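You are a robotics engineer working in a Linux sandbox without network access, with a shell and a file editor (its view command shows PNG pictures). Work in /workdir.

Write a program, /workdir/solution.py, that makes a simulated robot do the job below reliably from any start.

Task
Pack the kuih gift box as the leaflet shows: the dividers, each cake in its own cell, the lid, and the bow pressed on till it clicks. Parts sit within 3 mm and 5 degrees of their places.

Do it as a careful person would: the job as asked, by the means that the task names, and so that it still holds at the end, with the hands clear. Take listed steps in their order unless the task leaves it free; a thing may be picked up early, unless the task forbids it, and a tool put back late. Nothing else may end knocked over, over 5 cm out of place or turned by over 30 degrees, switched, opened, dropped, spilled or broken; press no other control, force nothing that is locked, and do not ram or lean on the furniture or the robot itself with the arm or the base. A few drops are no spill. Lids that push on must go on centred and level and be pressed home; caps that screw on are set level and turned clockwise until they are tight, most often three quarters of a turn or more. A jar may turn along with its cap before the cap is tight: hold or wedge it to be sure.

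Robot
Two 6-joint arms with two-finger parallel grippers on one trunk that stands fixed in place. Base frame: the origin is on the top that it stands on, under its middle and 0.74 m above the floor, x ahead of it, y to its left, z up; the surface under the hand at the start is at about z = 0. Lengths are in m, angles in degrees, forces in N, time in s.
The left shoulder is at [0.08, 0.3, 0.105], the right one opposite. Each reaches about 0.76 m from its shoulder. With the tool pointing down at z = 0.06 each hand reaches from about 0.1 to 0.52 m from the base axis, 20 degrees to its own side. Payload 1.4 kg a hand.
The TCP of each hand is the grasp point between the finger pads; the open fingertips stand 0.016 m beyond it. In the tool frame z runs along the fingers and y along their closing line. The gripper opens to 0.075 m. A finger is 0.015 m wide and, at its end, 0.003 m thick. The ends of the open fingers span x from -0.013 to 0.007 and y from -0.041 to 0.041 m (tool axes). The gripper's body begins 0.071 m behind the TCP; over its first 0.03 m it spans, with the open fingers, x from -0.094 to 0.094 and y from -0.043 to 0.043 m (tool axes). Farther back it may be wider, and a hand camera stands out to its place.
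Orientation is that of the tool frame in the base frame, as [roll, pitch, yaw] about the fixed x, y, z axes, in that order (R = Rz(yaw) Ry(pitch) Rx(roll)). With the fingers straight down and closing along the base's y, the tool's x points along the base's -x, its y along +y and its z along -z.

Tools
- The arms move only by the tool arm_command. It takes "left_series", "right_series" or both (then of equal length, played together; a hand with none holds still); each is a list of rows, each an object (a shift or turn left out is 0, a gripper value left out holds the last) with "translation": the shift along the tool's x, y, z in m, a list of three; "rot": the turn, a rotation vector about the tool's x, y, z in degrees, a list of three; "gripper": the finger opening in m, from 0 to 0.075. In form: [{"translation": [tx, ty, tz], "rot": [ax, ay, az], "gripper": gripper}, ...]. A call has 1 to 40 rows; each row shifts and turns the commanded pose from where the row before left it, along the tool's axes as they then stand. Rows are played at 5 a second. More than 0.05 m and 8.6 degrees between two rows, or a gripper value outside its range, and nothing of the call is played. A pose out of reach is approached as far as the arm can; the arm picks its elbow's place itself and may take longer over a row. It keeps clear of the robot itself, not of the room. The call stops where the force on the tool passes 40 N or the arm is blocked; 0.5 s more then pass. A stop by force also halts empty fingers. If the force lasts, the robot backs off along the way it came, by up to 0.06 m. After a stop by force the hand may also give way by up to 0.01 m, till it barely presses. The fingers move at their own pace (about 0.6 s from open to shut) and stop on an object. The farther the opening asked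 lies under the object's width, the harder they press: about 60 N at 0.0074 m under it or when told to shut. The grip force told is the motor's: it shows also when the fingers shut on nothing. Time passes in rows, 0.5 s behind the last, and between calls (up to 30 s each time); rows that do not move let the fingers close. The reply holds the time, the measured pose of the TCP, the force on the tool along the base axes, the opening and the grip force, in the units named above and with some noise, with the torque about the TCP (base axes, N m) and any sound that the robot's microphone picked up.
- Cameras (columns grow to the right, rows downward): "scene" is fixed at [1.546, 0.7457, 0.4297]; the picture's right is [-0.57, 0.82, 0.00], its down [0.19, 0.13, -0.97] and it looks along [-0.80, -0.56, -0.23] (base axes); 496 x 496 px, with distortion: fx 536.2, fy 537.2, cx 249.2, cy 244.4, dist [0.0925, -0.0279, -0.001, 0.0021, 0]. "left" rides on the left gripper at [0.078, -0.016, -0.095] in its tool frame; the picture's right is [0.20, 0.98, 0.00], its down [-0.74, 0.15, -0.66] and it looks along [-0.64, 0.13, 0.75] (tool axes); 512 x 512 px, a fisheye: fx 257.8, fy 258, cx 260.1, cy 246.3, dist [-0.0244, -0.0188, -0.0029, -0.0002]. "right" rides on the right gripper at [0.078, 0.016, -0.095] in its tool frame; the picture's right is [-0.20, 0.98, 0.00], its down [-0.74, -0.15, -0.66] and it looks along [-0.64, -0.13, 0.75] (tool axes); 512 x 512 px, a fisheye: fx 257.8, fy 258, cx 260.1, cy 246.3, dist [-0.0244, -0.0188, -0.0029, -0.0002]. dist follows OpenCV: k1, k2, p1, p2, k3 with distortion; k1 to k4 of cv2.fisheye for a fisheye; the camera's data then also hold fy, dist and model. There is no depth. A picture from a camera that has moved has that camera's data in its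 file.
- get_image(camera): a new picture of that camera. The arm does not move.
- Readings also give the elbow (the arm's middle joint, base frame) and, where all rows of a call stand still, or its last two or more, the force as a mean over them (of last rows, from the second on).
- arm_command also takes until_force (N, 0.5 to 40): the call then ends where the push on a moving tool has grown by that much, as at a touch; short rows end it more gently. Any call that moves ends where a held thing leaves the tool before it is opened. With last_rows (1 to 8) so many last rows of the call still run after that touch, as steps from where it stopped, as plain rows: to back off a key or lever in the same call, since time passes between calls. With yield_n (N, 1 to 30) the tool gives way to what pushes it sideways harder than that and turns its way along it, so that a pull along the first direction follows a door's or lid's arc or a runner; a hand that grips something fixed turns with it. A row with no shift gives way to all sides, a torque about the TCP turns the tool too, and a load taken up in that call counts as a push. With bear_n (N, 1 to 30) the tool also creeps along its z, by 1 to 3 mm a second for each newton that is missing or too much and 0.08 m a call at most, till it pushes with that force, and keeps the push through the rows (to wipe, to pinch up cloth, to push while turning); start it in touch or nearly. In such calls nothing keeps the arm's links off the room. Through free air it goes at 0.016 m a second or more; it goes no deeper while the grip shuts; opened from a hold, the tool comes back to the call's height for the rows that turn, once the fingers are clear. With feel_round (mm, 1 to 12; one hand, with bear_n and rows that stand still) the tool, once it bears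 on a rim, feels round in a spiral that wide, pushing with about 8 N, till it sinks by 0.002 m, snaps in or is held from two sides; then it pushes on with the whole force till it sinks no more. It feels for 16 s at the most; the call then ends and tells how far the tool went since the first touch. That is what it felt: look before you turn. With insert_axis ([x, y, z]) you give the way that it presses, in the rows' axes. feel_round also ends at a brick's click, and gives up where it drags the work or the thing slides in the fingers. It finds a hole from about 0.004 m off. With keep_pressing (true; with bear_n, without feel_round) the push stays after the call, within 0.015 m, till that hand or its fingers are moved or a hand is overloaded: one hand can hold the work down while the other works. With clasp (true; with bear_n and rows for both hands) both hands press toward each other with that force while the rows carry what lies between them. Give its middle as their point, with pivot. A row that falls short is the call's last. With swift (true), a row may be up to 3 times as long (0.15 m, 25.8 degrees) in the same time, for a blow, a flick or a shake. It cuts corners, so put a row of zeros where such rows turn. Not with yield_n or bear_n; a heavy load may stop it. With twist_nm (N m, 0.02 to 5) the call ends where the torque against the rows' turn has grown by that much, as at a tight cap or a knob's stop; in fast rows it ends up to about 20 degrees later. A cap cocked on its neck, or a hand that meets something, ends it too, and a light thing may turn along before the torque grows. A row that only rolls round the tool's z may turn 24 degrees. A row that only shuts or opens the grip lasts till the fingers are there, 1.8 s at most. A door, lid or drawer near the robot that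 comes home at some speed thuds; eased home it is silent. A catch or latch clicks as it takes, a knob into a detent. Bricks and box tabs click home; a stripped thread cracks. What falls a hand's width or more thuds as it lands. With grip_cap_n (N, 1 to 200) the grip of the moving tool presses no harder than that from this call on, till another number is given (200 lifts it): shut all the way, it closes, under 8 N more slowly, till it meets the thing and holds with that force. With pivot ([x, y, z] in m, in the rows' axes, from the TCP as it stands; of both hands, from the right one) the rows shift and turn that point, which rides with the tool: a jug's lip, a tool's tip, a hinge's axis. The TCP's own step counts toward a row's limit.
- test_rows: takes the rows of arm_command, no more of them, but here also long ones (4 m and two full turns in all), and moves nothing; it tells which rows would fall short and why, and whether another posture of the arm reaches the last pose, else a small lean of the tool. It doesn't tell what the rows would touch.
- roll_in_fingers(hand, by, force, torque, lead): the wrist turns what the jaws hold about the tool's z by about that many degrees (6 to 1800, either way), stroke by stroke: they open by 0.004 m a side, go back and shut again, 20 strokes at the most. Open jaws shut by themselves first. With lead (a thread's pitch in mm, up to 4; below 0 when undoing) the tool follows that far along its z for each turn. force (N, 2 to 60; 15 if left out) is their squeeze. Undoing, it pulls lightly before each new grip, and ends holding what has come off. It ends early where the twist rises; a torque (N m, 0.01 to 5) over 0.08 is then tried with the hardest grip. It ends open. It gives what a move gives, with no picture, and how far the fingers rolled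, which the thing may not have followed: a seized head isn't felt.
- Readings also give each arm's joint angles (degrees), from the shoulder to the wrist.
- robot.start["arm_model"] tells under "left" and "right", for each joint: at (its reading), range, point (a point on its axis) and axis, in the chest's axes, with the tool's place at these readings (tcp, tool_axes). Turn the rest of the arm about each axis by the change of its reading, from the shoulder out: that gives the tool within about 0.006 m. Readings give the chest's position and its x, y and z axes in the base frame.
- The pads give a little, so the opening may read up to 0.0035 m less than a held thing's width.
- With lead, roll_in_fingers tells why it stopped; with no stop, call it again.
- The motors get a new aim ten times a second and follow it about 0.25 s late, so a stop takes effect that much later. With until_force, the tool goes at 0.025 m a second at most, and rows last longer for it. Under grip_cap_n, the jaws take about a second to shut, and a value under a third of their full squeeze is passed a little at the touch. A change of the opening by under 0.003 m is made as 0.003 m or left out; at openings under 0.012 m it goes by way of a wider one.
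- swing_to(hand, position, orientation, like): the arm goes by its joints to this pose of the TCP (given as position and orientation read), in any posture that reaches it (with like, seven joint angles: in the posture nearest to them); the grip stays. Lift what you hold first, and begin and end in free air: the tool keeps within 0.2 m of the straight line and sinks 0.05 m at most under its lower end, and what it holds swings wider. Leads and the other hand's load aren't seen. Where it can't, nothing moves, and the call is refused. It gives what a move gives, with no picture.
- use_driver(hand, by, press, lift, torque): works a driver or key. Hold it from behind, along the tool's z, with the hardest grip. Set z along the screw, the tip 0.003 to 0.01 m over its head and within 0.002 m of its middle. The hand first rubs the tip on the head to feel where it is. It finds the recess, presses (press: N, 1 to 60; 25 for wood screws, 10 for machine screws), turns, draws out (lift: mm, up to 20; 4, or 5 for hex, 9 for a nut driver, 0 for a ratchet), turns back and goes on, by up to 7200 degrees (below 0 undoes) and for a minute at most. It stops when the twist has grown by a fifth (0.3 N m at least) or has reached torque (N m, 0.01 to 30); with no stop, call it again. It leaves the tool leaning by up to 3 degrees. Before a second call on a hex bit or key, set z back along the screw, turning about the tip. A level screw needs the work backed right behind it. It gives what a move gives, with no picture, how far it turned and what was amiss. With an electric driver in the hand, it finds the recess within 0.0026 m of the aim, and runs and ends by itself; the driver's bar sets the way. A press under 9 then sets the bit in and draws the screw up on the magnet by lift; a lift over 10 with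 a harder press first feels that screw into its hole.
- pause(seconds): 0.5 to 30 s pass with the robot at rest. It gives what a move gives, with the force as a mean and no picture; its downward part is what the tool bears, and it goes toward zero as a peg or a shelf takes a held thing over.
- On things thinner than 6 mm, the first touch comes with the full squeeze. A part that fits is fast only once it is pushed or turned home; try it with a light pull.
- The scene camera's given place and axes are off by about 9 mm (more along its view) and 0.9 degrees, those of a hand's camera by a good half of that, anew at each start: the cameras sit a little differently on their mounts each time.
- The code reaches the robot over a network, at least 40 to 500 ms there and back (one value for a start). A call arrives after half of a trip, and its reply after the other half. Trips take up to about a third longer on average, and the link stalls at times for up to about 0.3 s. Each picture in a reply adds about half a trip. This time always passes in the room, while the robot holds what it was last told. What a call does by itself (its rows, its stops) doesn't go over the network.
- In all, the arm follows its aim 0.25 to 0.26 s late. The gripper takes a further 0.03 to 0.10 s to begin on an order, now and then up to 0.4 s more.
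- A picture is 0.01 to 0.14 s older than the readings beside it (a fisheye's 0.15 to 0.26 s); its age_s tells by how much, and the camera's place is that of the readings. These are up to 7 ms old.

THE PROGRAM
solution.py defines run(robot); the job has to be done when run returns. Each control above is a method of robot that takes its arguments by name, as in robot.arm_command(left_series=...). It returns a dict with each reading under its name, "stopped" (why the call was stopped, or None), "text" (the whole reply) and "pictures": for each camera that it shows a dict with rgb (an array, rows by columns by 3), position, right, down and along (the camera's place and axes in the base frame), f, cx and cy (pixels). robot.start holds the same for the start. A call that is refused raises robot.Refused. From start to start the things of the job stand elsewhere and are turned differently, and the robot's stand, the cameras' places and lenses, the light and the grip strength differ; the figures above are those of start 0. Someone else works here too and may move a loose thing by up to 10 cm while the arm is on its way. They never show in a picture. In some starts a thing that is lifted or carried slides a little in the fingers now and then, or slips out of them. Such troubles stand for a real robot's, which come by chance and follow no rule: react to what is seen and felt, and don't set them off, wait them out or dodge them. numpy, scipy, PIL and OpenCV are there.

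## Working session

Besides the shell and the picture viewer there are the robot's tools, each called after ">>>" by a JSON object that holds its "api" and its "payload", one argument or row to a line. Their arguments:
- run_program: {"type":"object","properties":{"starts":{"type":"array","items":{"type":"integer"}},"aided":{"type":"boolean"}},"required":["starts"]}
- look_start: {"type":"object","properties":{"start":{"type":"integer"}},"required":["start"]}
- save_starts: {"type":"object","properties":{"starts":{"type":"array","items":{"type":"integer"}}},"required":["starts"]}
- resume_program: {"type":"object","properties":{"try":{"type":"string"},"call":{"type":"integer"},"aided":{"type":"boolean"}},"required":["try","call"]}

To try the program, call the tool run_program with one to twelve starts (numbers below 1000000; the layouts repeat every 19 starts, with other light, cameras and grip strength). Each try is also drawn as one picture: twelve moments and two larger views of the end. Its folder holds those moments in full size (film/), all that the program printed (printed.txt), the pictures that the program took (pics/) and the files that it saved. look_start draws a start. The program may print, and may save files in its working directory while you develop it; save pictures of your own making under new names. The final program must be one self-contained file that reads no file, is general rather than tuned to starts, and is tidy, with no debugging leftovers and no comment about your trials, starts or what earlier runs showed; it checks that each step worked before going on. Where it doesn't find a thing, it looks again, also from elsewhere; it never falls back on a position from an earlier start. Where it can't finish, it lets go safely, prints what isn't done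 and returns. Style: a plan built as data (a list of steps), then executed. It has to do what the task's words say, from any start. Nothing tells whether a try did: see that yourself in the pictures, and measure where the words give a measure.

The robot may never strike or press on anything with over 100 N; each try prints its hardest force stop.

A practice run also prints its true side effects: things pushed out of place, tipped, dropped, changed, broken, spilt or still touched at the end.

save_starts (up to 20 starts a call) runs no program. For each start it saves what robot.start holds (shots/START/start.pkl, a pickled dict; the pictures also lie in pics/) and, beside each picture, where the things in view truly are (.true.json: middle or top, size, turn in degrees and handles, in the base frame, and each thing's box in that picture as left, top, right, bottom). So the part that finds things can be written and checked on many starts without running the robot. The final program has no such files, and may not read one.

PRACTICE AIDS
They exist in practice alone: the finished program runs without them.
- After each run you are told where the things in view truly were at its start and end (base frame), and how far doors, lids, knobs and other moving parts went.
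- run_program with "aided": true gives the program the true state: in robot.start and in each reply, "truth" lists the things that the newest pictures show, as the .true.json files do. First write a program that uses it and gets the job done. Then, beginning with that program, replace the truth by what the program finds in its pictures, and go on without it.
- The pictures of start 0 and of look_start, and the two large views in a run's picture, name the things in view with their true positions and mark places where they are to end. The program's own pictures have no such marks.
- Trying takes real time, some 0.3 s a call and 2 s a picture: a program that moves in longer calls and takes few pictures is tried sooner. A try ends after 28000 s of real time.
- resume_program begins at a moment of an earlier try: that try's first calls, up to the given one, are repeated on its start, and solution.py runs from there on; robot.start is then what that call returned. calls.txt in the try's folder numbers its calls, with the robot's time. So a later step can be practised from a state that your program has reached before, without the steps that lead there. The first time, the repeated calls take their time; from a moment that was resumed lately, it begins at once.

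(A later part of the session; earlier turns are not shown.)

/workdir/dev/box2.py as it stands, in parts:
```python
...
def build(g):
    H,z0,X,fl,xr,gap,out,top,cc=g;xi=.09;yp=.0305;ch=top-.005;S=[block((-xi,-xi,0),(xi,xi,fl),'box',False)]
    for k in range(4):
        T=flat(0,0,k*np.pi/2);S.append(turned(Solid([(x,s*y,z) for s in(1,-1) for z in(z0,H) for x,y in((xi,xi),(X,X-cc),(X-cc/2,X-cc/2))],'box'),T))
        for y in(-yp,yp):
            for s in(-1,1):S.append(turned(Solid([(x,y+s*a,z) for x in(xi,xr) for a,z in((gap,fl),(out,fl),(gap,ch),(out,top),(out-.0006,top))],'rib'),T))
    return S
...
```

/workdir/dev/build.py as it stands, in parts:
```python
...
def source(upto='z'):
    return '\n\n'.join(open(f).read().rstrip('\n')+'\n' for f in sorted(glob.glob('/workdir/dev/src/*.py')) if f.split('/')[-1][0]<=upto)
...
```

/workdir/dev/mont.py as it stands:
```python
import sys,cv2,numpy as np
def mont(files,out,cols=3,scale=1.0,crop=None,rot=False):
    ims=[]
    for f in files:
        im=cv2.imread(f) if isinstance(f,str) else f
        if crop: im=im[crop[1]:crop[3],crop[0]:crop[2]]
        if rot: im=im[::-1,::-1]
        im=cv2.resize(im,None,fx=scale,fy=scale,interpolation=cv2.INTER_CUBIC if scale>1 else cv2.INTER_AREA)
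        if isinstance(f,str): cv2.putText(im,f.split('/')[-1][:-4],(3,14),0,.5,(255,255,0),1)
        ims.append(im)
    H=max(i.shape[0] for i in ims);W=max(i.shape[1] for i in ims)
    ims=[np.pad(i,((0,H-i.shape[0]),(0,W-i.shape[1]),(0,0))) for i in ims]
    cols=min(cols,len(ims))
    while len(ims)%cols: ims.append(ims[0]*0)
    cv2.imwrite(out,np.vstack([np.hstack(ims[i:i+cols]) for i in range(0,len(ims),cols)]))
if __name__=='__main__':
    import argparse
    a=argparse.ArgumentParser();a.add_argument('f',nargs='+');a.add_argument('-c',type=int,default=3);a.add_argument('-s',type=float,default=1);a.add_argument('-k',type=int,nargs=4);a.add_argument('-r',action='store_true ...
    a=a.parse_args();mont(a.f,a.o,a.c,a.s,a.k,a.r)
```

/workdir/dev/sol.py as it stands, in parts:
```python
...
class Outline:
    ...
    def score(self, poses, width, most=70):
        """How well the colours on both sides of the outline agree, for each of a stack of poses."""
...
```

>>> {"api": "run_program", "payload": {
  "starts": [190,191,192,193,194,195,196,197,198,199,200,201],
  "aided": false
}}

```text
start 190: the program ran to its end; ended at 1072 s after 537 calls; force stops 0; side effects: none; picture: runs/105_start190/film.png
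truly, at the start (base frame, m): gift box middle [0.498, -0.01, 0.019], turned 57.0 degrees; yellow divider middle [0.761, 0.117, 0.017], turned 171.0 degrees; yellow divider middle [0.756, 0.085, 0.017], turned 171.0 degrees; white divider middle [0.751, 0.054, 0.017], turned 171.0 degrees; white divider middle [0.747, 0.022, 0.017], turned 171.0 degrees; yellow tapioca cake middle [0.202, 0.043, 0.018], turned 179.0 degrees; pink layer cake middle [0.263, 0.113, 0.018], turned -174.0 degrees; blue rice cake middle [0.136, 0.038, 0.018], turned -178.0 degrees; green rice cake middle [0.268, 0.048, 0.018], turned -171.0 degrees; red bean cake middle [0.131, 0.104, 0.017], turned -175.0 degrees; green rice cake middle [0.272, -0.018, 0.018], turned -179.0 degrees; blue rice cake middle [0.141, -0.028, 0.018], turned -172.0 degrees; pink layer cake middle [0.197, 0.109, 0.018], turned -176.0 degrees; yellow tapioca cake middle [0.207, -0.023, 0.018], turned -180.0 degrees; clear lid middle [0.78, -0.131, 0.016], turned -177.0 degrees; ribbon bow middle [0.137, -0.168, 0.018], turned -165.0 degrees
truly, at the end (base frame, m): gift box middle [0.431, -0.039, 0.019], turned 87.0 degrees; yellow divider middle [0.462, -0.04, 0.017], turned 87.0 degrees; yellow divider middle [0.401, -0.037, 0.017], turned 87.0 degrees; white divider middle [0.433, -0.008, 0.017], turned 177.0 degrees; white divider middle [0.429, -0.069, 0.017], turned 177.0 degrees; yellow tapioca cake middle [0.374, 0.026, 0.02], turned 177.0 degrees; pink layer cake middle [0.371, -0.035, 0.02], turned 87.0 degrees; green rice cake middle [0.434, 0.023, 0.02], turned 177.0 degrees; red bean cake middle [0.43, -0.039, 0.019], turned 147.0 degrees; green rice cake middle [0.427, -0.099, 0.02], turned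 177.0 degrees; blue rice cake middle [0.496, 0.018, 0.02], turned 87.0 degrees; pink layer cake middle [0.493, -0.042, 0.02], turned 87.0 degrees; yellow tapioca cake middle [0.488, -0.102, 0.02], turned 87.0 degrees; clear lid middle [0.432, -0.037, 0.042], turned 177.0 degrees; ribbon bow middle [0.432, -0.037, 0.061], turned -149.0 degrees; gift box leaflet middle [0.401, -0.375, 0.133], turned -172.0 degrees
Setback: the blue cake does not sit right
Setback: the red cake is not where it was
Setback: the hand was stopped
The box is packed.

start 191: the program ran to its end; ended at 625 s after 375 calls; force stops 0; side effects: none; picture: runs/105_start191/film.png
truly, at the start (base frame, m): gift box middle [0.291, 0.213, 0.019], turned -133.0 degrees; yellow divider middle [0.416, 0.408, 0.017], turned -132.0 degrees; yellow divider middle [0.44, 0.386, 0.017], turned -132.0 degrees; white divider middle [0.464, 0.365, 0.017], turned -132.0 degrees; white divider middle [0.488, 0.344, 0.017], turned -132.0 degrees; yellow tapioca cake middle [0.199, -0.057, 0.018], turned -138.0 degrees; pink layer cake middle [0.196, 0.036, 0.018], turned -131.0 degrees; blue rice cake middle [0.154, -0.105, 0.018], turned -135.0 degrees; green rice cake middle [0.244, -0.009, 0.018], turned -128.0 degrees; red bean cake middle [0.106, -0.06, 0.017], turned -132.0 degrees; green rice cake middle [0.292, -0.054, 0.018], turned -136.0 degrees; blue rice cake middle [0.201, -0.15, 0.018], turned -129.0 degrees; pink layer cake middle [0.151, -0.012, 0.018], turned -133.0 degrees; yellow tapioca cake middle [0.247, -0.102, 0.018], turned -137.0 degrees; clear lid middle [0.626, 0.262, 0.016], turned -121.0 degrees; ribbon bow middle [0.404, 0.067, 0.018], turned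 -86.0 degrees
truly, at the end (base frame, m): gift box middle [0.292, 0.213, 0.019], turned -133.0 degrees; yellow divider middle [0.314, 0.193, 0.017], turned -133.0 degrees; yellow divider middle [0.269, 0.234, 0.017], turned -133.0 degrees; white divider middle [0.271, 0.191, 0.017], turned 137.0 degrees; white divider middle [0.313, 0.235, 0.017], turned 137.0 degrees; yellow tapioca cake middle [0.295, 0.126, 0.02], turned -133.0 degrees; pink layer cake middle [0.337, 0.173, 0.02], turned -133.0 degrees; blue rice cake middle [0.206, 0.21, 0.02], turned 47.0 degrees; green rice cake middle [0.251, 0.169, 0.02], turned -43.0 degrees; red bean cake middle [0.291, 0.214, 0.019], turned 154.0 degrees; green rice cake middle [0.333, 0.257, 0.02], turned -43.0 degrees; blue rice cake middle [0.377, 0.218, 0.02], turned -43.0 degrees; pink layer cake middle [0.247, 0.255, 0.02], turned 138.0 degrees; yellow tapioca cake middle [0.288, 0.3, 0.02], turned -133.0 degrees; clear lid middle [0.292, 0.213, 0.042], turned -133.0 degrees; ribbon bow middle [0.292, 0.213, 0.061], turned -73.0 degrees
The box is packed.

start 192: the program ran to its end; ended at 799 s after 427 calls; force stops 0; side effects: none; picture: runs/105_start192/film.png
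truly, at the start (base frame, m): gift box middle [0.315, -0.266, 0.019], turned -40.0 degrees; yellow divider middle [0.115, -0.179, 0.017], turned -11.0 degrees; yellow divider middle [0.121, -0.148, 0.017], turned -11.0 degrees; white divider middle [0.127, -0.117, 0.017], turned -11.0 degrees; white divider middle [0.133, -0.085, 0.017], turned -11.0 degrees; yellow tapioca cake middle [0.552, -0.418, 0.018], turned -82.0 degrees; pink layer cake middle [0.473, -0.369, 0.018], turned -75.0 degrees; blue rice cake middle [0.567, -0.482, 0.018], turned -79.0 degrees; green rice cake middle [0.537, -0.354, 0.018], turned -72.0 degrees; red bean cake middle [0.503, -0.497, 0.017], turned -76.0 degrees; green rice cake middle [0.601, -0.339, 0.018], turned -80.0 degrees; blue rice cake middle [0.632, -0.467, 0.018], turned -73.0 degrees; pink layer cake middle [0.488, -0.433, 0.018], turned -77.0 degrees; yellow tapioca cake middle [0.617, -0.403, 0.018], turned -81.0 degrees; clear lid middle [0.317, 0.087, 0.016], turned 71.0 degrees; ribbon bow middle [0.456, -0.083, 0.018], turned 63.0 degrees
truly, at the end (base frame, m): gift box middle [0.315, -0.266, 0.019], turned -40.0 degrees; yellow divider middle [0.335, -0.242, 0.017], turned -40.0 degrees; yellow divider middle [0.296, -0.289, 0.017], turned -40.0 degrees; white divider middle [0.292, -0.246, 0.017], turned 51.0 degrees; white divider middle [0.34, -0.285, 0.017], turned -130.0 degrees; yellow tapioca cake middle [0.229, -0.274, 0.02], turned -40.0 degrees; pink layer cake middle [0.277, -0.313, 0.02], turned -40.0 degrees; blue rice cake middle [0.323, -0.351, 0.02], turned -130.0 degrees; green rice cake middle [0.269, -0.226, 0.02], turned -129.0 degrees; red bean cake middle [0.314, -0.266, 0.019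], turned -9.0 degrees; green rice cake middle [0.362, -0.304, 0.02], turned -130.0 degrees; blue rice cake middle [0.307, -0.18, 0.02], turned -40.0 degrees; pink layer cake middle [0.354, -0.219, 0.02], turned -39.0 degrees; yellow tapioca cake middle [0.401, -0.258, 0.02], turned -39.0 degrees; clear lid middle [0.315, -0.265, 0.042], turned 50.0 degrees; ribbon bow middle [0.315, -0.265, 0.061], turned 45.0 degrees
Setback: the yellow cake does not sit right
The box is packed.

start 193: the program ran to its end; ended at 982 s after 564 calls; force stops 0; side effects: none; picture: runs/105_start193/film.png
truly, at the start (base frame, m): gift box middle [0.501, 0.19, 0.019], turned 25.0 degrees; yellow divider middle [0.781, 0.166, 0.017], turned 157.0 degrees; yellow divider middle [0.769, 0.137, 0.017], turned 157.0 degrees; white divider middle [0.756, 0.108, 0.017], turned 157.0 degrees; white divider middle [0.744, 0.078, 0.017], turned 157.0 degrees; yellow tapioca cake middle [0.206, -0.059, 0.018], turned 162.0 degrees; pink layer cake middle [0.285, -0.009, 0.018], turned 169.0 degrees; blue rice cake middle [0.142, -0.045, 0.018], turned 165.0 degrees; green rice cake middle [0.271, -0.074, 0.018], turned 172.0 degrees; red bean cake middle [0.156, 0.02, 0.017], turned 168.0 degrees; green rice cake middle [0.256, -0.138, 0.018], turned 164.0 degrees; blue rice cake middle [0.127, -0.109, 0.018], turned 171.0 degrees; pink layer cake middle [0.221, 0.005, 0.018], turned 167.0 degrees; yellow tapioca cake middle [0.192, -0.123, 0.018], turned 163.0 degrees; clear lid middle [0.763, -0.149, 0.016], turned 166.0 degrees; ribbon bow middle [0.555, -0.15, 0.018], turned 71.0 degrees
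truly, at the end (base frame, m): gift box middle [0.269, 0.168, 0.019], turned -4.0 degrees; yellow divider middle [0.271, 0.198, 0.017], turned 176.0 degrees; yellow divider middle [0.267, 0.138, 0.017], turned 176.0 degrees; white divider middle [0.238, 0.17, 0.017], turned 86.0 degrees; white divider middle [0.299, 0.166, 0.017], turned 86.0 degrees; yellow tapioca cake middle [0.204, 0.112, 0.02], turned 176.0 degrees; pink layer cake middle [0.273, 0.23, 0.02], turned 86.0 degrees; blue rice cake middle [0.325, 0.104, 0.02], turned -94.0 degrees; green rice cake middle [0.208, 0.173, 0.02], turned -94.0 degrees; red bean cake middle [0.268, 0.169, 0.019], turned 177.0 degrees; green rice cake middle [0.329, 0.165, 0.02], turned -94.0 degrees; blue rice cake middle [0.212, 0.233, 0.02], turned -94.0 degrees; pink layer cake middle [0.265, 0.108, 0.02], turned 176.0 degrees; yellow tapioca cake middle [0.334, 0.225, 0.02], turned -94.0 degrees; clear lid middle [0.269, 0.169, 0.042], turned -94.0 degrees; ribbon bow middle [0.269, 0.169, 0.061], turned 125.0 degrees
Setback: the red cake does not sit right
Setback: the blue cake does not sit right
The box is packed.

start 194: the program ran to its end; ended at 821 s after 478 calls; force stops 0; side effects: none; picture: runs/105_start194/film.png
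truly, at the start (base frame, m): gift box middle [0.51, 0.034, 0.019], turned -16.0 degrees; yellow divider middle [0.769, 0.122, 0.017], turned 162.0 degrees; yellow divider middle [0.759, 0.092, 0.017], turned 162.0 degrees; white divider middle [0.75, 0.061, 0.017], turned 162.0 degrees; white divider middle [0.74, 0.031, 0.017], turned 162.0 degrees; yellow tapioca cake middle [0.218, 0.068, 0.018], turned 175.0 degrees; pink layer cake middle [0.284, 0.134, 0.018], turned -178.0 degrees; blue rice cake middle [0.152, 0.067, 0.018], turned 178.0 degrees; green rice cake middle [0.284, 0.068, 0.018], turned -175.0 degrees; red bean cake middle [0.152, 0.133, 0.017], turned -179.0 degrees; green rice cake middle [0.285, 0.002, 0.018], turned 177.0 degrees; blue rice cake middle [0.153, 0.001, 0.018], turned -176.0 degrees; pink layer cake middle [0.218, 0.134, 0.018], turned -180.0 degrees; yellow tapioca cake middle [0.219, 0.002, 0.018], turned 176.0 degrees; clear lid middle [0.793, -0.146, 0.016], turned -80.0 degrees; ribbon bow middle [0.292, -0.202, 0.018], turned 3.0 degrees
truly, at the end (base frame, m): gift box middle [0.441, 0.045, 0.019], turned 0.0 degrees; yellow divider middle [0.411, 0.045, 0.017], turned 90.0 degrees; yellow divider middle [0.472, 0.045, 0.017], turned 90.0 degrees; white divider middle [0.442, 0.014, 0.017], turned 180.0 degrees; white divider middle [0.442, 0.076, 0.017], turned 180.0 degrees; yellow tapioca cake middle [0.381, 0.107, 0.02], turned -90.0 degrees; pink layer cake middle [0.502, 0.047, 0.02], turned -180.0 degrees; blue rice cake middle [0.503, 0.107, 0.02], turned -90.0 degrees; green rice cake middle [0.441, 0.106, 0.02], turned 180.0 degrees; red bean cake middle [0.441, 0.045, 0.019], turned 176.0 degrees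; green rice cake middle [0.441, -0.017, 0.02], turned 180.0 degrees; blue rice cake middle [0.38, -0.015, 0.02], turned -90.0 degrees; pink layer cake middle [0.381, 0.046, 0.02], turned -90.0 degrees; yellow tapioca cake middle [0.503, -0.016, 0.02], turned 90.0 degrees; clear lid middle [0.442, 0.046, 0.042], turned -90.0 degrees; ribbon bow middle [0.442, 0.046, 0.061], turned 30.0 degrees
Setback: the white divider is caught on its way down
The box is packed.

start 195: the program ran to its end; ended at 961 s after 508 calls; force stops 0; side effects: none; picture: runs/105_start195/film.png
truly, at the start (base frame, m): gift box middle [0.453, 0.124, 0.019], turned 80.0 degrees; yellow divider middle [0.716, 0.062, 0.017], turned 167.0 degrees; yellow divider middle [0.708, 0.031, 0.017], turned 167.0 degrees; white divider middle [0.701, 0.0, 0.017], turned 167.0 degrees; white divider middle [0.693, -0.032, 0.017], turned 167.0 degrees; yellow tapioca cake middle [0.177, 0.004, 0.018], turned 174.0 degrees; pink layer cake middle [0.245, 0.068, 0.018], turned -179.0 degrees; blue rice cake middle [0.111, 0.005, 0.018], turned 177.0 degrees; green rice cake middle [0.243, 0.002, 0.018], turned -176.0 degrees; red bean cake middle [0.113, 0.071, 0.017], turned 180.0 degrees; green rice cake middle [0.241, -0.064, 0.018], turned 176.0 degrees; blue rice cake middle [0.109, -0.061, 0.018], turned -177.0 degrees; pink layer cake middle [0.179, 0.07, 0.018], turned 179.0 degrees; yellow tapioca cake middle [0.175, -0.062, 0.018], turned 175.0 degrees; clear lid middle [0.705, -0.203, 0.016], turned 168.0 degrees; ribbon bow middle [0.242, -0.168, 0.018], turned 123.0 degrees
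truly, at the end (base frame, m): gift box middle [0.398, 0.154, 0.019], turned 111.0 degrees; yellow divider middle [0.388, 0.182, 0.017], turned -159.0 degrees; yellow divider middle [0.409, 0.125, 0.017], turned -159.0 degrees; white divider middle [0.37, 0.143, 0.017], turned 111.0 degrees; white divider middle [0.427, 0.164, 0.017], turned 111.0 degrees; yellow tapioca cake middle [0.363, 0.076, 0.02], turned -159.0 degrees; pink layer cake middle [0.421, 0.097, 0.02], turned -159.0 degrees; blue rice cake middle [0.32, 0.19, 0.02], turned 21.0 degrees; green rice cake middle [0.341, 0.132, 0.02], turned -69.0 degrees; red bean cake middle [0.398, 0.154, 0.019], turned -108.0 degrees; green rice cake middle [0.456, 0.176, 0.02], turned -69.0 degrees; blue rice cake middle [0.477, 0.119, 0.02], turned -69.0 degrees; pink layer cake middle [0.377, 0.211, 0.02], turned -159.0 degrees; yellow tapioca cake middle [0.433, 0.231, 0.02], turned -69.0 degrees; clear lid middle [0.399, 0.155, 0.042], turned -159.0 degrees; ribbon bow middle [0.399, 0.155, 0.061], turned 163.0 degrees
Setback: the hand was stopped
The box is packed.

start 196: the program ran to its end; ended at 883 s after 463 calls; force stops 0; side effects: none; picture: runs/105_start196/film.png
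truly, at the start (base frame, m): gift box middle [0.563, -0.124, 0.019], turned -177.0 degrees; yellow divider middle [0.692, 0.124, 0.017], turned 172.0 degrees; yellow divider middle [0.688, 0.093, 0.017], turned 172.0 degrees; white divider middle [0.683, 0.061, 0.017], turned 172.0 degrees; white divider middle [0.678, 0.029, 0.017], turned 172.0 degrees; yellow tapioca cake middle [0.261, 0.004, 0.018], turned 160.0 degrees; pink layer cake middle [0.341, 0.051, 0.018], turned 167.0 degrees; blue rice cake middle [0.197, 0.021, 0.018], turned 163.0 degrees; green rice cake middle [0.324, -0.013, 0.018], turned 170.0 degrees; red bean cake middle [0.214, 0.085, 0.017], turned 166.0 degrees; green rice cake middle [0.307, -0.077, 0.018], turned 162.0 degrees; blue rice cake middle [0.18, -0.043, 0.018], turned 169.0 degrees; pink layer cake middle [0.278, 0.068, 0.018], turned 165.0 degrees; yellow tapioca cake middle [0.244, -0.06, 0.018], turned 161.0 degrees; clear lid middle [0.818, -0.207, 0.016], turned -146.0 degrees; ribbon bow middle [0.4, -0.191, 0.018], turned -79.0 degrees
truly, at the end (base frame, m): gift box middle [0.356, 0.206, 0.019], turned -106.0 degrees; yellow divider middle [0.385, 0.197, 0.017], turned -106.0 degrees; yellow divider middle [0.327, 0.215, 0.017], turned -106.0 degrees; white divider middle [0.348, 0.176, 0.017], turned 164.0 degrees; white divider middle [0.365, 0.235, 0.017], turned 164.0 degrees; yellow tapioca cake middle [0.397, 0.13, 0.02], turned 164.0 degrees; pink layer cake middle [0.296, 0.222, 0.02], turned 164.0 degrees; blue rice cake middle [0.431, 0.248, 0.02], turned -106.0 degrees; green rice cake middle [0.339, 0.147, 0.02], turned 74.0 degrees; red bean cake middle [0.356, 0.206, 0.019], turned 153.0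 degrees; green rice cake middle [0.372, 0.265, 0.02], turned -106.0 degrees; blue rice cake middle [0.28, 0.164, 0.02], turned -106.0 degrees; pink layer cake middle [0.414, 0.189, 0.02], turned 164.0 degrees; yellow tapioca cake middle [0.313, 0.281, 0.02], turned 164.0 degrees; clear lid middle [0.357, 0.207, 0.042], turned -106.0 degrees; ribbon bow middle [0.357, 0.207, 0.061], turned -32.0 degrees
Setback: the hand was stopped
Setback: the hand was stopped
The box is packed.

start 197: the program ran to its end; ended at 696 s after 423 calls; force stops 0; side effects: none; picture: runs/105_start197/film.png
truly, at the start (base frame, m): gift box middle [0.341, 0.253, 0.019], turned -55.0 degrees; yellow divider middle [0.498, 0.481, 0.017], turned -157.0 degrees; yellow divider middle [0.51, 0.451, 0.017], turned -157.0 degrees; white divider middle [0.523, 0.422, 0.017], turned -157.0 degrees; white divider middle [0.535, 0.392, 0.017], turned -157.0 degrees; yellow tapioca cake middle [0.248, -0.094, 0.018], turned -162.0 degrees; pink layer cake middle [0.283, -0.008, 0.018], turned -155.0 degrees; blue rice cake middle [0.188, -0.12, 0.018], turned -159.0 degrees; green rice cake middle [0.309, -0.068, 0.018], turned -152.0 degrees; red bean cake middle [0.162, -0.06, 0.017], turned -156.0 degrees; green rice cake middle [0.335, -0.129, 0.018], turned -160.0 degrees; blue rice cake middle [0.214, -0.181, 0.018], turned -153.0 degrees; pink layer cake middle [0.222, -0.034, 0.018], turned -157.0 degrees; yellow tapioca cake middle [0.274, -0.155, 0.018], turned -161.0 degrees; clear lid middle [0.756, 0.37, 0.016], turned 139.0 degrees; ribbon bow middle [0.538, 0.072, 0.018], turned -31.0 degrees
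truly, at the end (base frame, m): gift box middle [0.342, 0.253, 0.019], turned -55.0 degrees; yellow divider middle [0.317, 0.235, 0.017], turned 125.0 degrees; yellow divider middle [0.367, 0.27, 0.017], turned 125.0 degrees; white divider middle [0.325, 0.278, 0.017], turned -145.0 degrees; white divider middle [0.36, 0.228, 0.017], turned -145.0 degrees; yellow tapioca cake middle [0.256, 0.267, 0.02], turned -55.0 degrees; pink layer cake middle [0.292, 0.218, 0.02], turned -55.0 degrees; blue rice cake middle [0.327, 0.168, 0.02], turned -144.0 degrees; green rice cake middle [0.306, 0.302, 0.02], turned -145.0 degrees; red bean cake middle [0.342, 0.253, 0.019], turned -86.0 degrees; green rice cake middle [0.376, 0.203, 0.02], turned -145.0 degrees; blue rice cake middle [0.356, 0.339, 0.02], turned -55.0 degrees; pink layer cake middle [0.392, 0.288, 0.02], turned -55.0 degrees; yellow tapioca cake middle [0.426, 0.238, 0.02], turned -55.0 degrees; clear lid middle [0.343, 0.252, 0.042], turned 125.0 degrees; ribbon bow middle [0.343, 0.252, 0.061], turned -30.0 degrees
Setback: the red cake does not sit right
Setback: the bow is not where it was
The box is packed.

start 198: the program ran to its end; ended at 681 s after 378 calls; force stops 0; side effects: none; picture: runs/105_start198/film.png
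truly, at the start (base frame, m): gift box middle [0.319, 0.327, 0.019], turned -128.0 degrees; yellow divider middle [0.487, 0.551, 0.017], turned -147.0 degrees; yellow divider middle [0.504, 0.525, 0.017], turned -147.0 degrees; white divider middle [0.522, 0.498, 0.017], turned -147.0 degrees; white divider middle [0.539, 0.471, 0.017], turned -147.0 degrees; yellow tapioca cake middle [0.238, 0.041, 0.018], turned -146.0 degrees; pink layer cake middle [0.249, 0.134, 0.018], turned -139.0 degrees; blue rice cake middle [0.187, 0.0, 0.018], turned -143.0 degrees; green rice cake middle [0.29, 0.083, 0.018], turned -136.0 degrees; red bean cake middle [0.146, 0.052, 0.017], turned -140.0 degrees; green rice cake middle [0.331, 0.031, 0.018], turned -144.0 degrees; blue rice cake middle [0.228, -0.051, 0.018], turned -137.0 degrees; pink layer cake middle [0.197, 0.093, 0.018], turned -141.0 degrees; yellow tapioca cake middle [0.28, -0.01, 0.018], turned -145.0 degrees; clear lid middle [0.577, 0.257, 0.016], turned -51.0 degrees; ribbon bow middle [0.404, 0.173, 0.018], turned -172.0 degrees
truly, at the end (base frame, m): gift box middle [0.32, 0.328, 0.019], turned -128.0 degrees; yellow divider middle [0.344, 0.309, 0.017], turned -128.0 degrees; yellow divider middle [0.296, 0.346, 0.017], turned -128.0 degrees; white divider middle [0.302, 0.303, 0.017], turned 142.0 degrees; white divider middle [0.339, 0.351, 0.017], turned 142.0 degrees; yellow tapioca cake middle [0.33, 0.243, 0.02], turned -128.0 degrees; pink layer cake middle [0.367, 0.29, 0.02], turned -128.0 degrees; blue rice cake middle [0.406, 0.338, 0.02], turned -128.0 degrees; green rice cake middle [0.282, 0.279, 0.02], turned -38.0 degrees; red bean cake middle [0.319, 0.328, 0.019], turned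 -57.0 degrees; green rice cake middle [0.356, 0.376, 0.02], turned -38.0 degrees; blue rice cake middle [0.233, 0.317, 0.02], turned -128.0 degrees; pink layer cake middle [0.271, 0.365, 0.02], turned -128.0 degrees; yellow tapioca cake middle [0.308, 0.412, 0.02], turned -38.0 degrees; clear lid middle [0.32, 0.328, 0.042], turned -38.0 degrees; ribbon bow middle [0.32, 0.328, 0.061], turned 173.0 degrees
The box is packed.

start 199: the program ran to its end; ended at 880 s after 496 calls; force stops 0; side effects: none; picture: runs/105_start199/film.png
truly, at the start (base frame, m): gift box middle [0.559, 0.216, 0.019], turned 70.0 degrees; yellow divider middle [0.794, 0.191, 0.017], turned -176.0 degrees; yellow divider middle [0.796, 0.16, 0.017], turned -176.0 degrees; white divider middle [0.798, 0.128, 0.017], turned -176.0 degrees; white divider middle [0.8, 0.096, 0.017], turned -176.0 degrees; yellow tapioca cake middle [0.256, 0.047, 0.018], turned 158.0 degrees; pink layer cake middle [0.338, 0.09, 0.018], turned 165.0 degrees; blue rice cake middle [0.193, 0.066, 0.018], turned 161.0 degrees; green rice cake middle [0.319, 0.027, 0.018], turned 168.0 degrees; red bean cake middle [0.212, 0.129, 0.017], turned 164.0 degrees; green rice cake middle [0.3, -0.036, 0.018], turned 160.0 degrees; blue rice cake middle [0.173, 0.003, 0.018], turned 167.0 degrees; pink layer cake middle [0.275, 0.11, 0.018], turned 163.0 degrees; yellow tapioca cake middle [0.236, -0.016, 0.018], turned 159.0 degrees; clear lid middle [0.558, -0.036, 0.016], turned -88.0 degrees; ribbon bow middle [0.369, -0.192, 0.018], turned 148.0 degrees
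truly, at the end (base frame, m): gift box middle [0.381, 0.288, 0.019], turned 113.0 degrees; yellow divider middle [0.393, 0.26, 0.017], turned -157.0 degrees; yellow divider middle [0.369, 0.316, 0.017], turned -157.0 degrees; white divider middle [0.353, 0.275, 0.017], turned 113.0 degrees; white divider middle [0.409, 0.3, 0.017], turned 113.0 degrees; yellow tapioca cake middle [0.348, 0.209, 0.02], turned -157.0 degrees; pink layer cake middle [0.356, 0.344, 0.02], turned 113.0 degrees; blue rice cake middle [0.46, 0.256, 0.02], turned -157.0 degrees; green rice cake middle [0.324, 0.264, 0.02], turned -157.0 degrees; red bean cake middle [0.38, 0.288, 0.019], turned 179.0 degrees; green rice cake middle [0.436, 0.312, 0.02], turned -157.0 degrees; blue rice cake middle [0.3, 0.32, 0.02], turned -67.0 degrees; pink layer cake middle [0.404, 0.233, 0.02], turned 113.0 degrees; yellow tapioca cake middle [0.413, 0.368, 0.02], turned -157.0 degrees; clear lid middle [0.382, 0.287, 0.042], turned -67.0 degrees; ribbon bow middle [0.382, 0.287, 0.061], turned -170.0 degrees
Setback: the blue cake does not sit right
The box is packed.

start 200: the program ran to its end; ended at 1013 s after 470 calls; force stops 0; side effects: none; picture: runs/105_start200/film.png
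truly, at the start (base frame, m): gift box middle [0.492, 0.149, 0.019], turned -22.0 degrees; yellow divider middle [0.764, 0.138, 0.017], turned -175.0 degrees; yellow divider middle [0.767, 0.106, 0.017], turned -175.0 degrees; white divider middle [0.77, 0.075, 0.017], turned -175.0 degrees; white divider middle [0.772, 0.043, 0.017], turned -175.0 degrees; yellow tapioca cake middle [0.206, 0.092, 0.018], turned 180.0 degrees; pink layer cake middle [0.267, 0.163, 0.018], turned -173.0 degrees; blue rice cake middle [0.14, 0.087, 0.018], turned -177.0 degrees; green rice cake middle [0.272, 0.097, 0.018], turned -170.0 degrees; red bean cake middle [0.135, 0.153, 0.017], turned -174.0 degrees; green rice cake middle [0.277, 0.032, 0.018], turned -178.0 degrees; blue rice cake middle [0.146, 0.021, 0.018], turned -171.0 degrees; pink layer cake middle [0.201, 0.158, 0.018], turned -175.0 degrees; yellow tapioca cake middle [0.212, 0.026, 0.018], turned -179.0 degrees; clear lid middle [0.747, -0.099, 0.016], turned 89.0 degrees; ribbon bow middle [0.224, -0.241, 0.018], turned -65.0 degrees
truly, at the end (base frame, m): gift box middle [0.453, 0.081, 0.019], turned 24.0 degrees; yellow divider middle [0.481, 0.094, 0.017], turned -66.0 degrees; yellow divider middle [0.425, 0.069, 0.017], turned -66.0 degrees; white divider middle [0.466, 0.054, 0.017], turned -156.0 degrees; white divider middle [0.441, 0.109, 0.017], turned -155.0 degrees; yellow tapioca cake middle [0.372, 0.112, 0.02], turned -155.0 degrees; pink layer cake middle [0.509, 0.107, 0.02], turned -156.0 degrees; blue rice cake middle [0.483, 0.162, 0.02], turned -66.0 degrees; green rice cake middle [0.478, 0.027, 0.02], turned -155.0 degrees; red bean cake middle [0.452, 0.081, 0.019], turned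 -173.0 degrees; green rice cake middle [0.427, 0.138, 0.02], turned -156.0 degrees; blue rice cake middle [0.423, 0.001, 0.02], turned -65.0 degrees; pink layer cake middle [0.397, 0.056, 0.02], turned -65.0 degrees; yellow tapioca cake middle [0.533, 0.053, 0.02], turned -156.0 degrees; clear lid middle [0.454, 0.083, 0.042], turned 114.0 degrees; ribbon bow middle [0.454, 0.083, 0.061], turned -14.0 degrees
The box is packed.

start 201: the program ran to its end; ended at 956 s after 555 calls; force stops 0; side effects: none; picture: runs/105_start201/film.png
truly, at the start (base frame, m): gift box middle [0.541, -0.002, 0.019], turned -93.0 degrees; yellow divider middle [0.792, 0.099, 0.017], turned 170.0 degrees; yellow divider middle [0.787, 0.067, 0.017], turned 170.0 degrees; white divider middle [0.782, 0.036, 0.017], turned 170.0 degrees; white divider middle [0.776, 0.004, 0.017], turned 170.0 degrees; yellow tapioca cake middle [0.268, 0.056, 0.018], turned 158.0 degrees; pink layer cake middle [0.351, 0.1, 0.018], turned 165.0 degrees; blue rice cake middle [0.205, 0.075, 0.018], turned 161.0 degrees; green rice cake middle [0.331, 0.036, 0.018], turned 168.0 degrees; red bean cake middle [0.225, 0.138, 0.017], turned 164.0 degrees; green rice cake middle [0.312, -0.027, 0.018], turned 160.0 degrees; blue rice cake middle [0.186, 0.012, 0.018], turned 167.0 degrees; pink layer cake middle [0.288, 0.119, 0.018], turned 163.0 degrees; yellow tapioca cake middle [0.249, -0.007, 0.018], turned 159.0 degrees; clear lid middle [0.807, -0.17, 0.016], turned -173.0 degrees; ribbon bow middle [0.242, -0.157, 0.018], turned -56.0 degrees
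truly, at the end (base frame, m): gift box middle [0.522, 0.061, 0.019], turned -123.0 degrees; yellow divider middle [0.539, 0.086, 0.017], turned 148.0 degrees; yellow divider middle [0.506, 0.035, 0.017], turned 148.0 degrees; white divider middle [0.548, 0.044, 0.017], turned 58.0 degrees; white divider middle [0.497, 0.077, 0.017], turned 57.0 degrees; yellow tapioca cake middle [0.438, 0.043, 0.02], turned 148.0 degrees; pink layer cake middle [0.554, 0.113, 0.02], turned 147.0 degrees; blue rice cake middle [0.54, -0.023, 0.02], turned 147.0 degrees; green rice cake middle [0.471, 0.094, 0.02], turned 148.0 degrees; red bean cake middle [0.522, 0.061, 0.019], turned 171.0 degrees; green rice cake middle [0.572, 0.029, 0.02], turned 148.0 degrees; blue rice cake middle [0.503, 0.145, 0.02], turned -122.0 degrees; pink layer cake middle [0.489, 0.01, 0.02], turned 147.0 degrees; yellow tapioca cake middle [0.606, 0.081, 0.02], turned -122.0 degrees; clear lid middle [0.524, 0.061, 0.042], turned -123.0 degrees; ribbon bow middle [0.524, 0.061, 0.061], turned -12.0 degrees
Setback: the green cake does not sit right
Setback: the bow is caught on its way down
The box is packed.
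```

```bash
cd /workdir/dev; ls ../runs/105_start190 ../runs/105_start190/film | head -40; cat score.py; cmp ../solution.py <(python3 -c "import build;print(build.source(),end='')") && echo same
```

```text
../runs/105_start190:
calls.txt
film
film.png
pics
printed.txt
solution.py

../runs/105_start190/film:
00_0s.png
01_41s.png
02_81s.png
03_119s.png
04_169s.png
05_241s.png
06_302s.png
07_423s.png
08_591s.png
09_828s.png
10_917s.png
11_1072s.png
import numpy as np
CELLS={'yellow tapioca':[(1,1),(-1,-1)],'pink':[(0,1),(0,-1)],'blue':[(-1,1),(1,-1)],'green':[(1,0),(-1,0)],'red':[(0,0)]}
def score(tr):
    g=lambda n:[t for t in tr if n in t['name']]
    box=g('gift box')[0];best=None
    for q in (0,90):
        a=np.radians(box['yaw']+q);R=np.array([[np.cos(a),np.sin(a)],[-np.sin(a),np.cos(a)]]);out=[]
        def put(t,places,z,period,turn=0):
            p=R@(np.array(t['centre'][:2])-box['centre'][:2])*1e3
            e=min(np.linalg.norm(np.r_[p-pl,t['centre'][2]*1e3-z]) for pl in places)
            ang=abs((t['yaw']-box['yaw']-q-turn+period/2)%period-period/2) if period else 0
            out.append((t['name'][0]+t['name'].split()[-1][0],e,max(ang,t.get('tilt',0))))
        for t in g('yellow div'):put(t,[(0,30.5),(0,-30.5)],17,180)
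        for t in g('white div'):put(t,[(30.5,0),(-30.5,0)],17,180,90)
        for n,c in CELLS.items():
            for t in g(n):put(t,np.array(c)*61,19 if n=='red' else 20,0 if n=='red' else 90)
        for t in g('lid'):put(t,[(0,0)],42,90)
        for t in g('bow'):put(t,[(0,0)],61,0)
        if best is None or sum(o[1] for o in out)<sum(o[1] for o in best):best=out
    w=max(best,key=lambda o:o[1]);v=max(best,key=lambda o:o[2])
    return 'SCORE %d parts, worst %s %.1f mm, %s %.0f deg | '%(len(best),w[0],w[1],v[0],v[2])+' '.join('%.1f'%o[1] for o in best)
same
```

View /workdir/runs/105_start190/film.png

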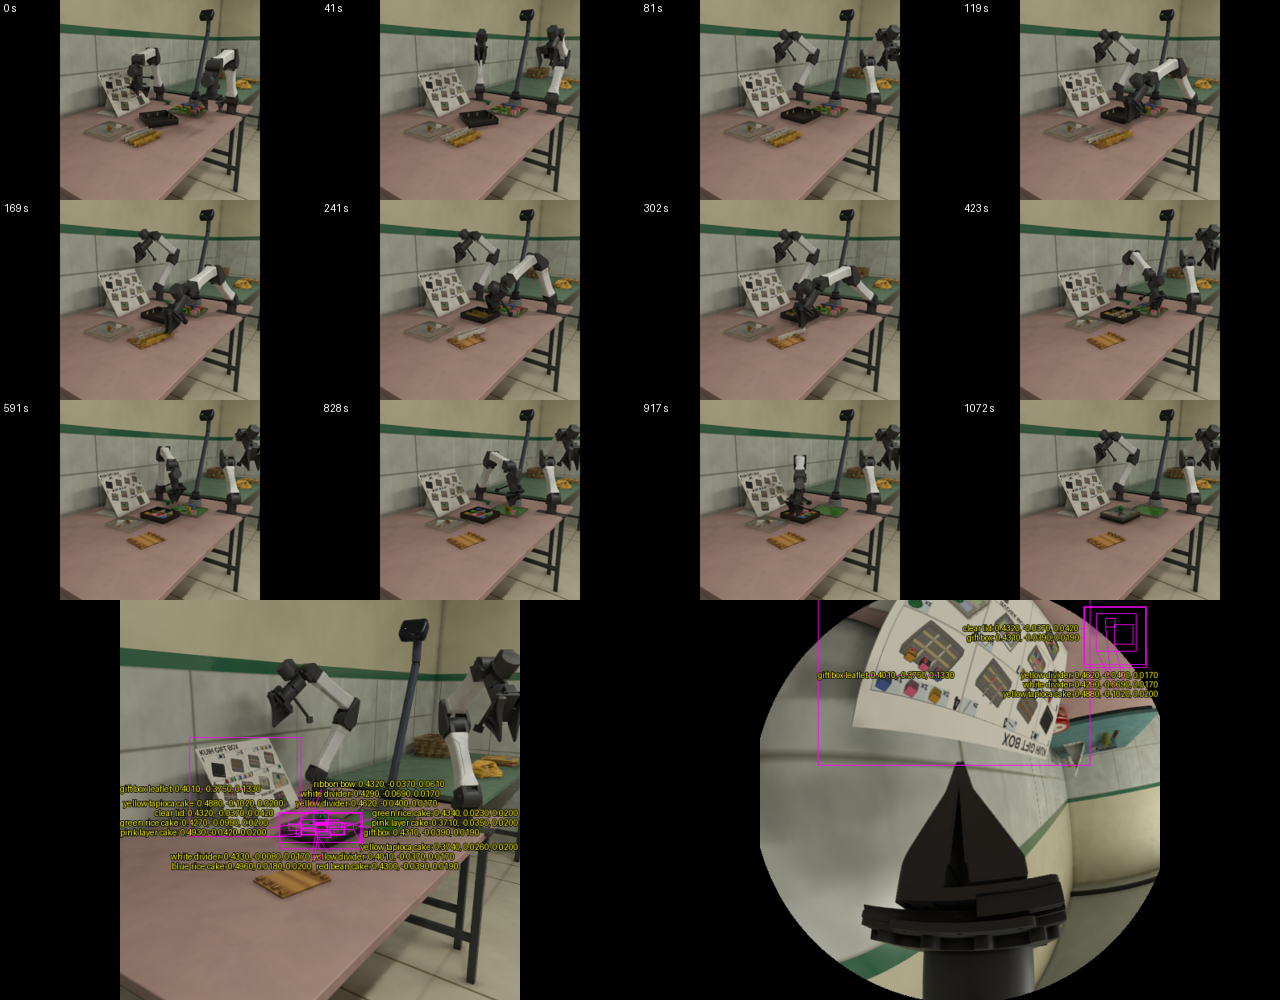

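```bash
cd /workdir/dev; cat > fs.py <<'EOF'
"""fs.py file: scores typed-in end states. Line: start | box x y yaw | yd x y yaw ... (mm)"""
import sys,score
N=dict(b=('gift box',19),Y=('yellow divider',17),W=('white divider',17),y=('yellow tapioca cake',20),p=('pink layer cake',20),u=('blue rice cake',20),g=('green rice cake',20),r=('red bean cake',19),l=('clear lid',42),o=('ribbon bow',61))
for line in open(sys.argv[1]):
    s,*items=line.strip().split(';')
    tr=[dict(name=N[i.split()[0]][0],centre=[float(i.split()[1])/1e3,float(i.split()[2])/1e3,N[i.split()[0]][1]/1e3],yaw=float(i.split()[3])) for i in items]
    print(s,score.score(tr))
EOF
cat > e105.txt <<'EOF'
190;b 431 -39 87;Y 462 -40 87;Y 401 -37 87;W 433 -8 177;W 429 -69 177;y 374 26 177;p 371 -35 87;g 434 23 177;r 430 -39 147;g 427 -99 177;u 496 18 87;p 493 -42 87;y 488 -102 87;l 432 -37 177;o 432 -37 0
191;b 292 213 -133;Y 314 193 -133;Y 269 234 -133;W 271 191 137;W 313 235 137;y 295 126 -133;p 337 173 -133;u 206 210 47;g 251 169 -43;r 291 214 0;g 333 257 -43;u 377 218 -43;p 247 255 138;y 288 300 -133;l 292 213 -133;o 292 213 0
192;b 315 -266 -40;Y 335 -242 -40;Y 296 -289 -40;W 292 -246 51;W 340 -285 -130;y 229 -274 -40;p 277 -313 -40;u 323 -351 -130;g 269 -226 -129;r 314 -266 0;g 362 -304 -130;u 307 -180 -40;p 354 -219 -39;y 401 -258 -39;l 315 -265 50;o 315 -265 0
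193;b 269 168 -4;Y 271 198 176;Y 267 138 176;W 238 170 86;W 299 166 86;y 204 112 176;p 273 230 86;u 325 104 -94;g 208 173 -94;r 268 169 0;g 329 165 -94;u 212 233 -94;p 265 108 176;y 334 225 -94;l 269 169 -94;o 269 169 0
194;b 441 45 0;Y 411 45 90;Y 472 45 90;W 442 14 180;W 442 76 180;y 381 107 -90;p 502 47 -180;u 503 107 -90;g 441 106 180;r 441 45 0;g 441 -17 180;u 380 -15 -90;p 381 46 -90;y 503 -16 90;l 442 46 -90;o 442 46 0
195;b 398 154 111;Y 388 182 -159;Y 409 125 -159;W 370 143 111;W 427 164 111;y 363 76 -159;p 421 97 -159;u 320 190 21;g 341 132 -69;r 398 154 0;g 456 176 -69;u 477 119 -69;p 377 211 -159;y 433 231 -69;l 399 155 -159;o 399 155 0
196;b 356 206 -106;Y 385 197 -106;Y 327 215 -106;W 348 176 164;W 365 235 164;y 397 130 164;p 296 222 164;u 431 248 -106;g 339 147 74;r 356 206 0;g 372 265 -106;u 280 164 -106;p 414 189 164;y 313 281 164;l 357 207 -106;o 357 207 0
197;b 342 253 -55;Y 317 235 125;Y 367 270 125;W 325 278 -145;W 360 228 -145;y 256 267 -55;p 292 218 -55;u 327 168 -144;g 306 302 -145;r 342 253 0;g 376 203 -145;u 356 339 -55;p 392 288 -55;y 426 238 -55;l 343 252 125;o 343 252 0
198;b 320 328 -128;Y 344 309 -128;Y 296 346 -128;W 302 303 142;W 339 351 142;y 330 243 -128;p 367 290 -128;u 406 338 -128;g 282 279 -38;r 319 328 0;g 356 376 -38;u 233 317 -128;p 271 365 -128;y 308 412 -38;l 320 328 -38;o 320 328 0
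199;b 381 288 113;Y 393 260 -157;Y 369 316 -157;W 353 275 113;W 409 300 113;y 348 209 -157;p 356 344 113;u 460 256 -157;g 324 264 -157;r 380 288 0;g 436 312 -157;u 300 320 -67;p 404 233 113;y 413 368 -157;l 382 287 -67;o 382 287 0
200;b 453 81 24;Y 481 94 -66;Y 425 69 -66;W 466 54 -156;W 441 109 -155;y 372 112 -155;p 509 107 -156;u 483 162 -66;g 478 27 -155;r 452 81 0;g 427 138 -156;u 423 1 -65;p 397 56 -65;y 533 53 -156;l 454 83 114;o 454 83 0
201;b 522 61 -123;Y 539 86 148;Y 506 35 148;W 548 44 58;W 497 77 57;y 438 43 148;p 554 113 147;u 540 -23 147;g 471 94 148;r 522 61 0;g 572 29 148;u 503 145 -122;p 489 10 147;y 606 81 -122;l 524 61 -123;o 524 61 0
EOF
python3 fs.py e105.txt; for d in ../runs/105_start*; do echo -n "$(basename $d) "; grep -c -i -E "click|snap" $d/calls.txt; done; tail -5 ../runs/105_start190/calls.txt | cut -c1-200; ls ../runs/105_start190/pics/*.png | tail -14
```

```text
190 SCORE 14 parts, worst cl 2.2 mm, yd 0 deg | 0.8 0.6 0.7 0.6 1.1 1.3 1.2 1.1 1.1 1.1 1.2 1.0 2.2 2.2
191 SCORE 15 parts, worst bc 2.3 mm, pc 1 deg | 0.9 0.7 0.4 0.4 0.8 1.3 1.6 0.6 0.2 2.3 0.9 0.9 1.4 0.0 0.0
192 SCORE 15 parts, worst wd 1.7 mm, wd 1 deg | 0.7 0.7 0.5 1.7 0.5 0.5 1.2 0.3 1.1 0.5 1.1 1.2 1.0 1.0 1.0
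193 SCORE 15 parts, worst gc 1.5 mm, yd 0 deg | 0.4 0.4 0.6 0.4 0.6 0.4 1.2 0.9 1.3 0.4 0.8 1.5 1.4 1.0 1.0
194 SCORE 15 parts, worst pc 2.0 mm, yd 0 deg | 0.5 0.5 1.1 1.1 1.4 1.0 2.0 1.4 1.4 1.0 0.0 1.0 0.0 1.4 1.4
195 SCORE 15 parts, worst yc 1.8 mm, yd 0 deg | 1.0 0.5 0.5 1.1 0.8 1.8 1.1 0.9 1.2 0.2 0.1 1.1 0.0 1.4 1.4
196 SCORE 15 parts, worst pc 1.6 mm, yd 0 deg | 0.7 0.7 0.8 0.7 1.0 1.3 1.6 0.7 0.5 0.6 0.4 0.9 0.0 1.4 1.4
197 SCORE 15 parts, worst bc 1.4 mm, bc 1 deg | 0.5 0.5 0.5 0.5 1.4 1.0 0.0 0.0 0.0 1.4 1.4 1.0 0.0 1.4 1.4
198 SCORE 15 parts, worst yc 2.2 mm, yd 0 deg | 0.2 0.8 1.2 1.1 0.8 2.2 1.2 1.1 0.6 1.5 1.0 1.6 1.0 0.0 0.0
199 SCORE 15 parts, worst pc 1.4 mm, yd 0 deg | 0.1 0.1 1.1 0.1 1.2 0.3 1.2 1.4 1.0 1.1 0.9 1.2 1.0 1.4 1.4
200 SCORE 15 parts, worst yc 3.0 mm, wd 1 deg | 0.6 0.4 1.0 0.4 0.5 3.0 1.2 0.3 1.0 1.1 1.7 1.7 1.0 2.2 2.2
201 SCORE 15 parts, worst yc 2.1 mm, yd 1 deg | 0.7 0.7 0.6 0.8 0.4 2.1 1.5 0.3 0.4 1.1 0.3 1.7 0.0 2.0 2.0
105_start190 0
105_start191 0
105_start192 0
105_start193 0
105_start194 0
105_start195 0
105_start196 0
105_start197 0
105_start198 0
105_start199 0
105_start200 0
105_start201 0
533 1062.4 s arm_command
534 1064.0 s arm_command
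535 1066.3 s arm_command
536 1066.8 s get_image
537 1071.5 s arm_command
../runs/105_start190/pics/525_right.png
../runs/105_start190/pics/528_right.png
../runs/105_start190/pics/530_right.png
../runs/105_start190/pics/536_right.png
../runs/105_start190/pics/544_right.png
../runs/105_start190/pics/546_right.png
../runs/105_start190/pics/548_right.png
../runs/105_start190/pics/557_right.png
../runs/105_start190/pics/560_right.png
../runs/105_start190/pics/562_right.png
../runs/105_start190/pics/568_right.png
../runs/105_start190/pics/578_right.png
../runs/105_start190/pics/581_right.png
../runs/105_start190/pics/589_right.png
```

```bash
cd /workdir/dev; P=../runs/105_start190/pics; ls $P/*.png | tail -24 | xargs -n1 basename | tr '\n' ' '; python3 mont.py $P/525_right.png $P/528_right.png $P/536_right.png $P/557_right.png $P/578_right.png $P/589_right.png -c 3 -s 1
```

```text
490_right.png 493_right.png 495_right.png 502_right.png 504_right.png 506_right.png 512_right.png 514_right.png 516_right.png 518_right.png 525_right.png 528_right.png 530_right.png 536_right.png 544_right.png 546_right.png 548_right.png 557_right.png 560_right.png 562_right.png 568_right.png 578_right.png 581_right.png 589_right.png 
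```

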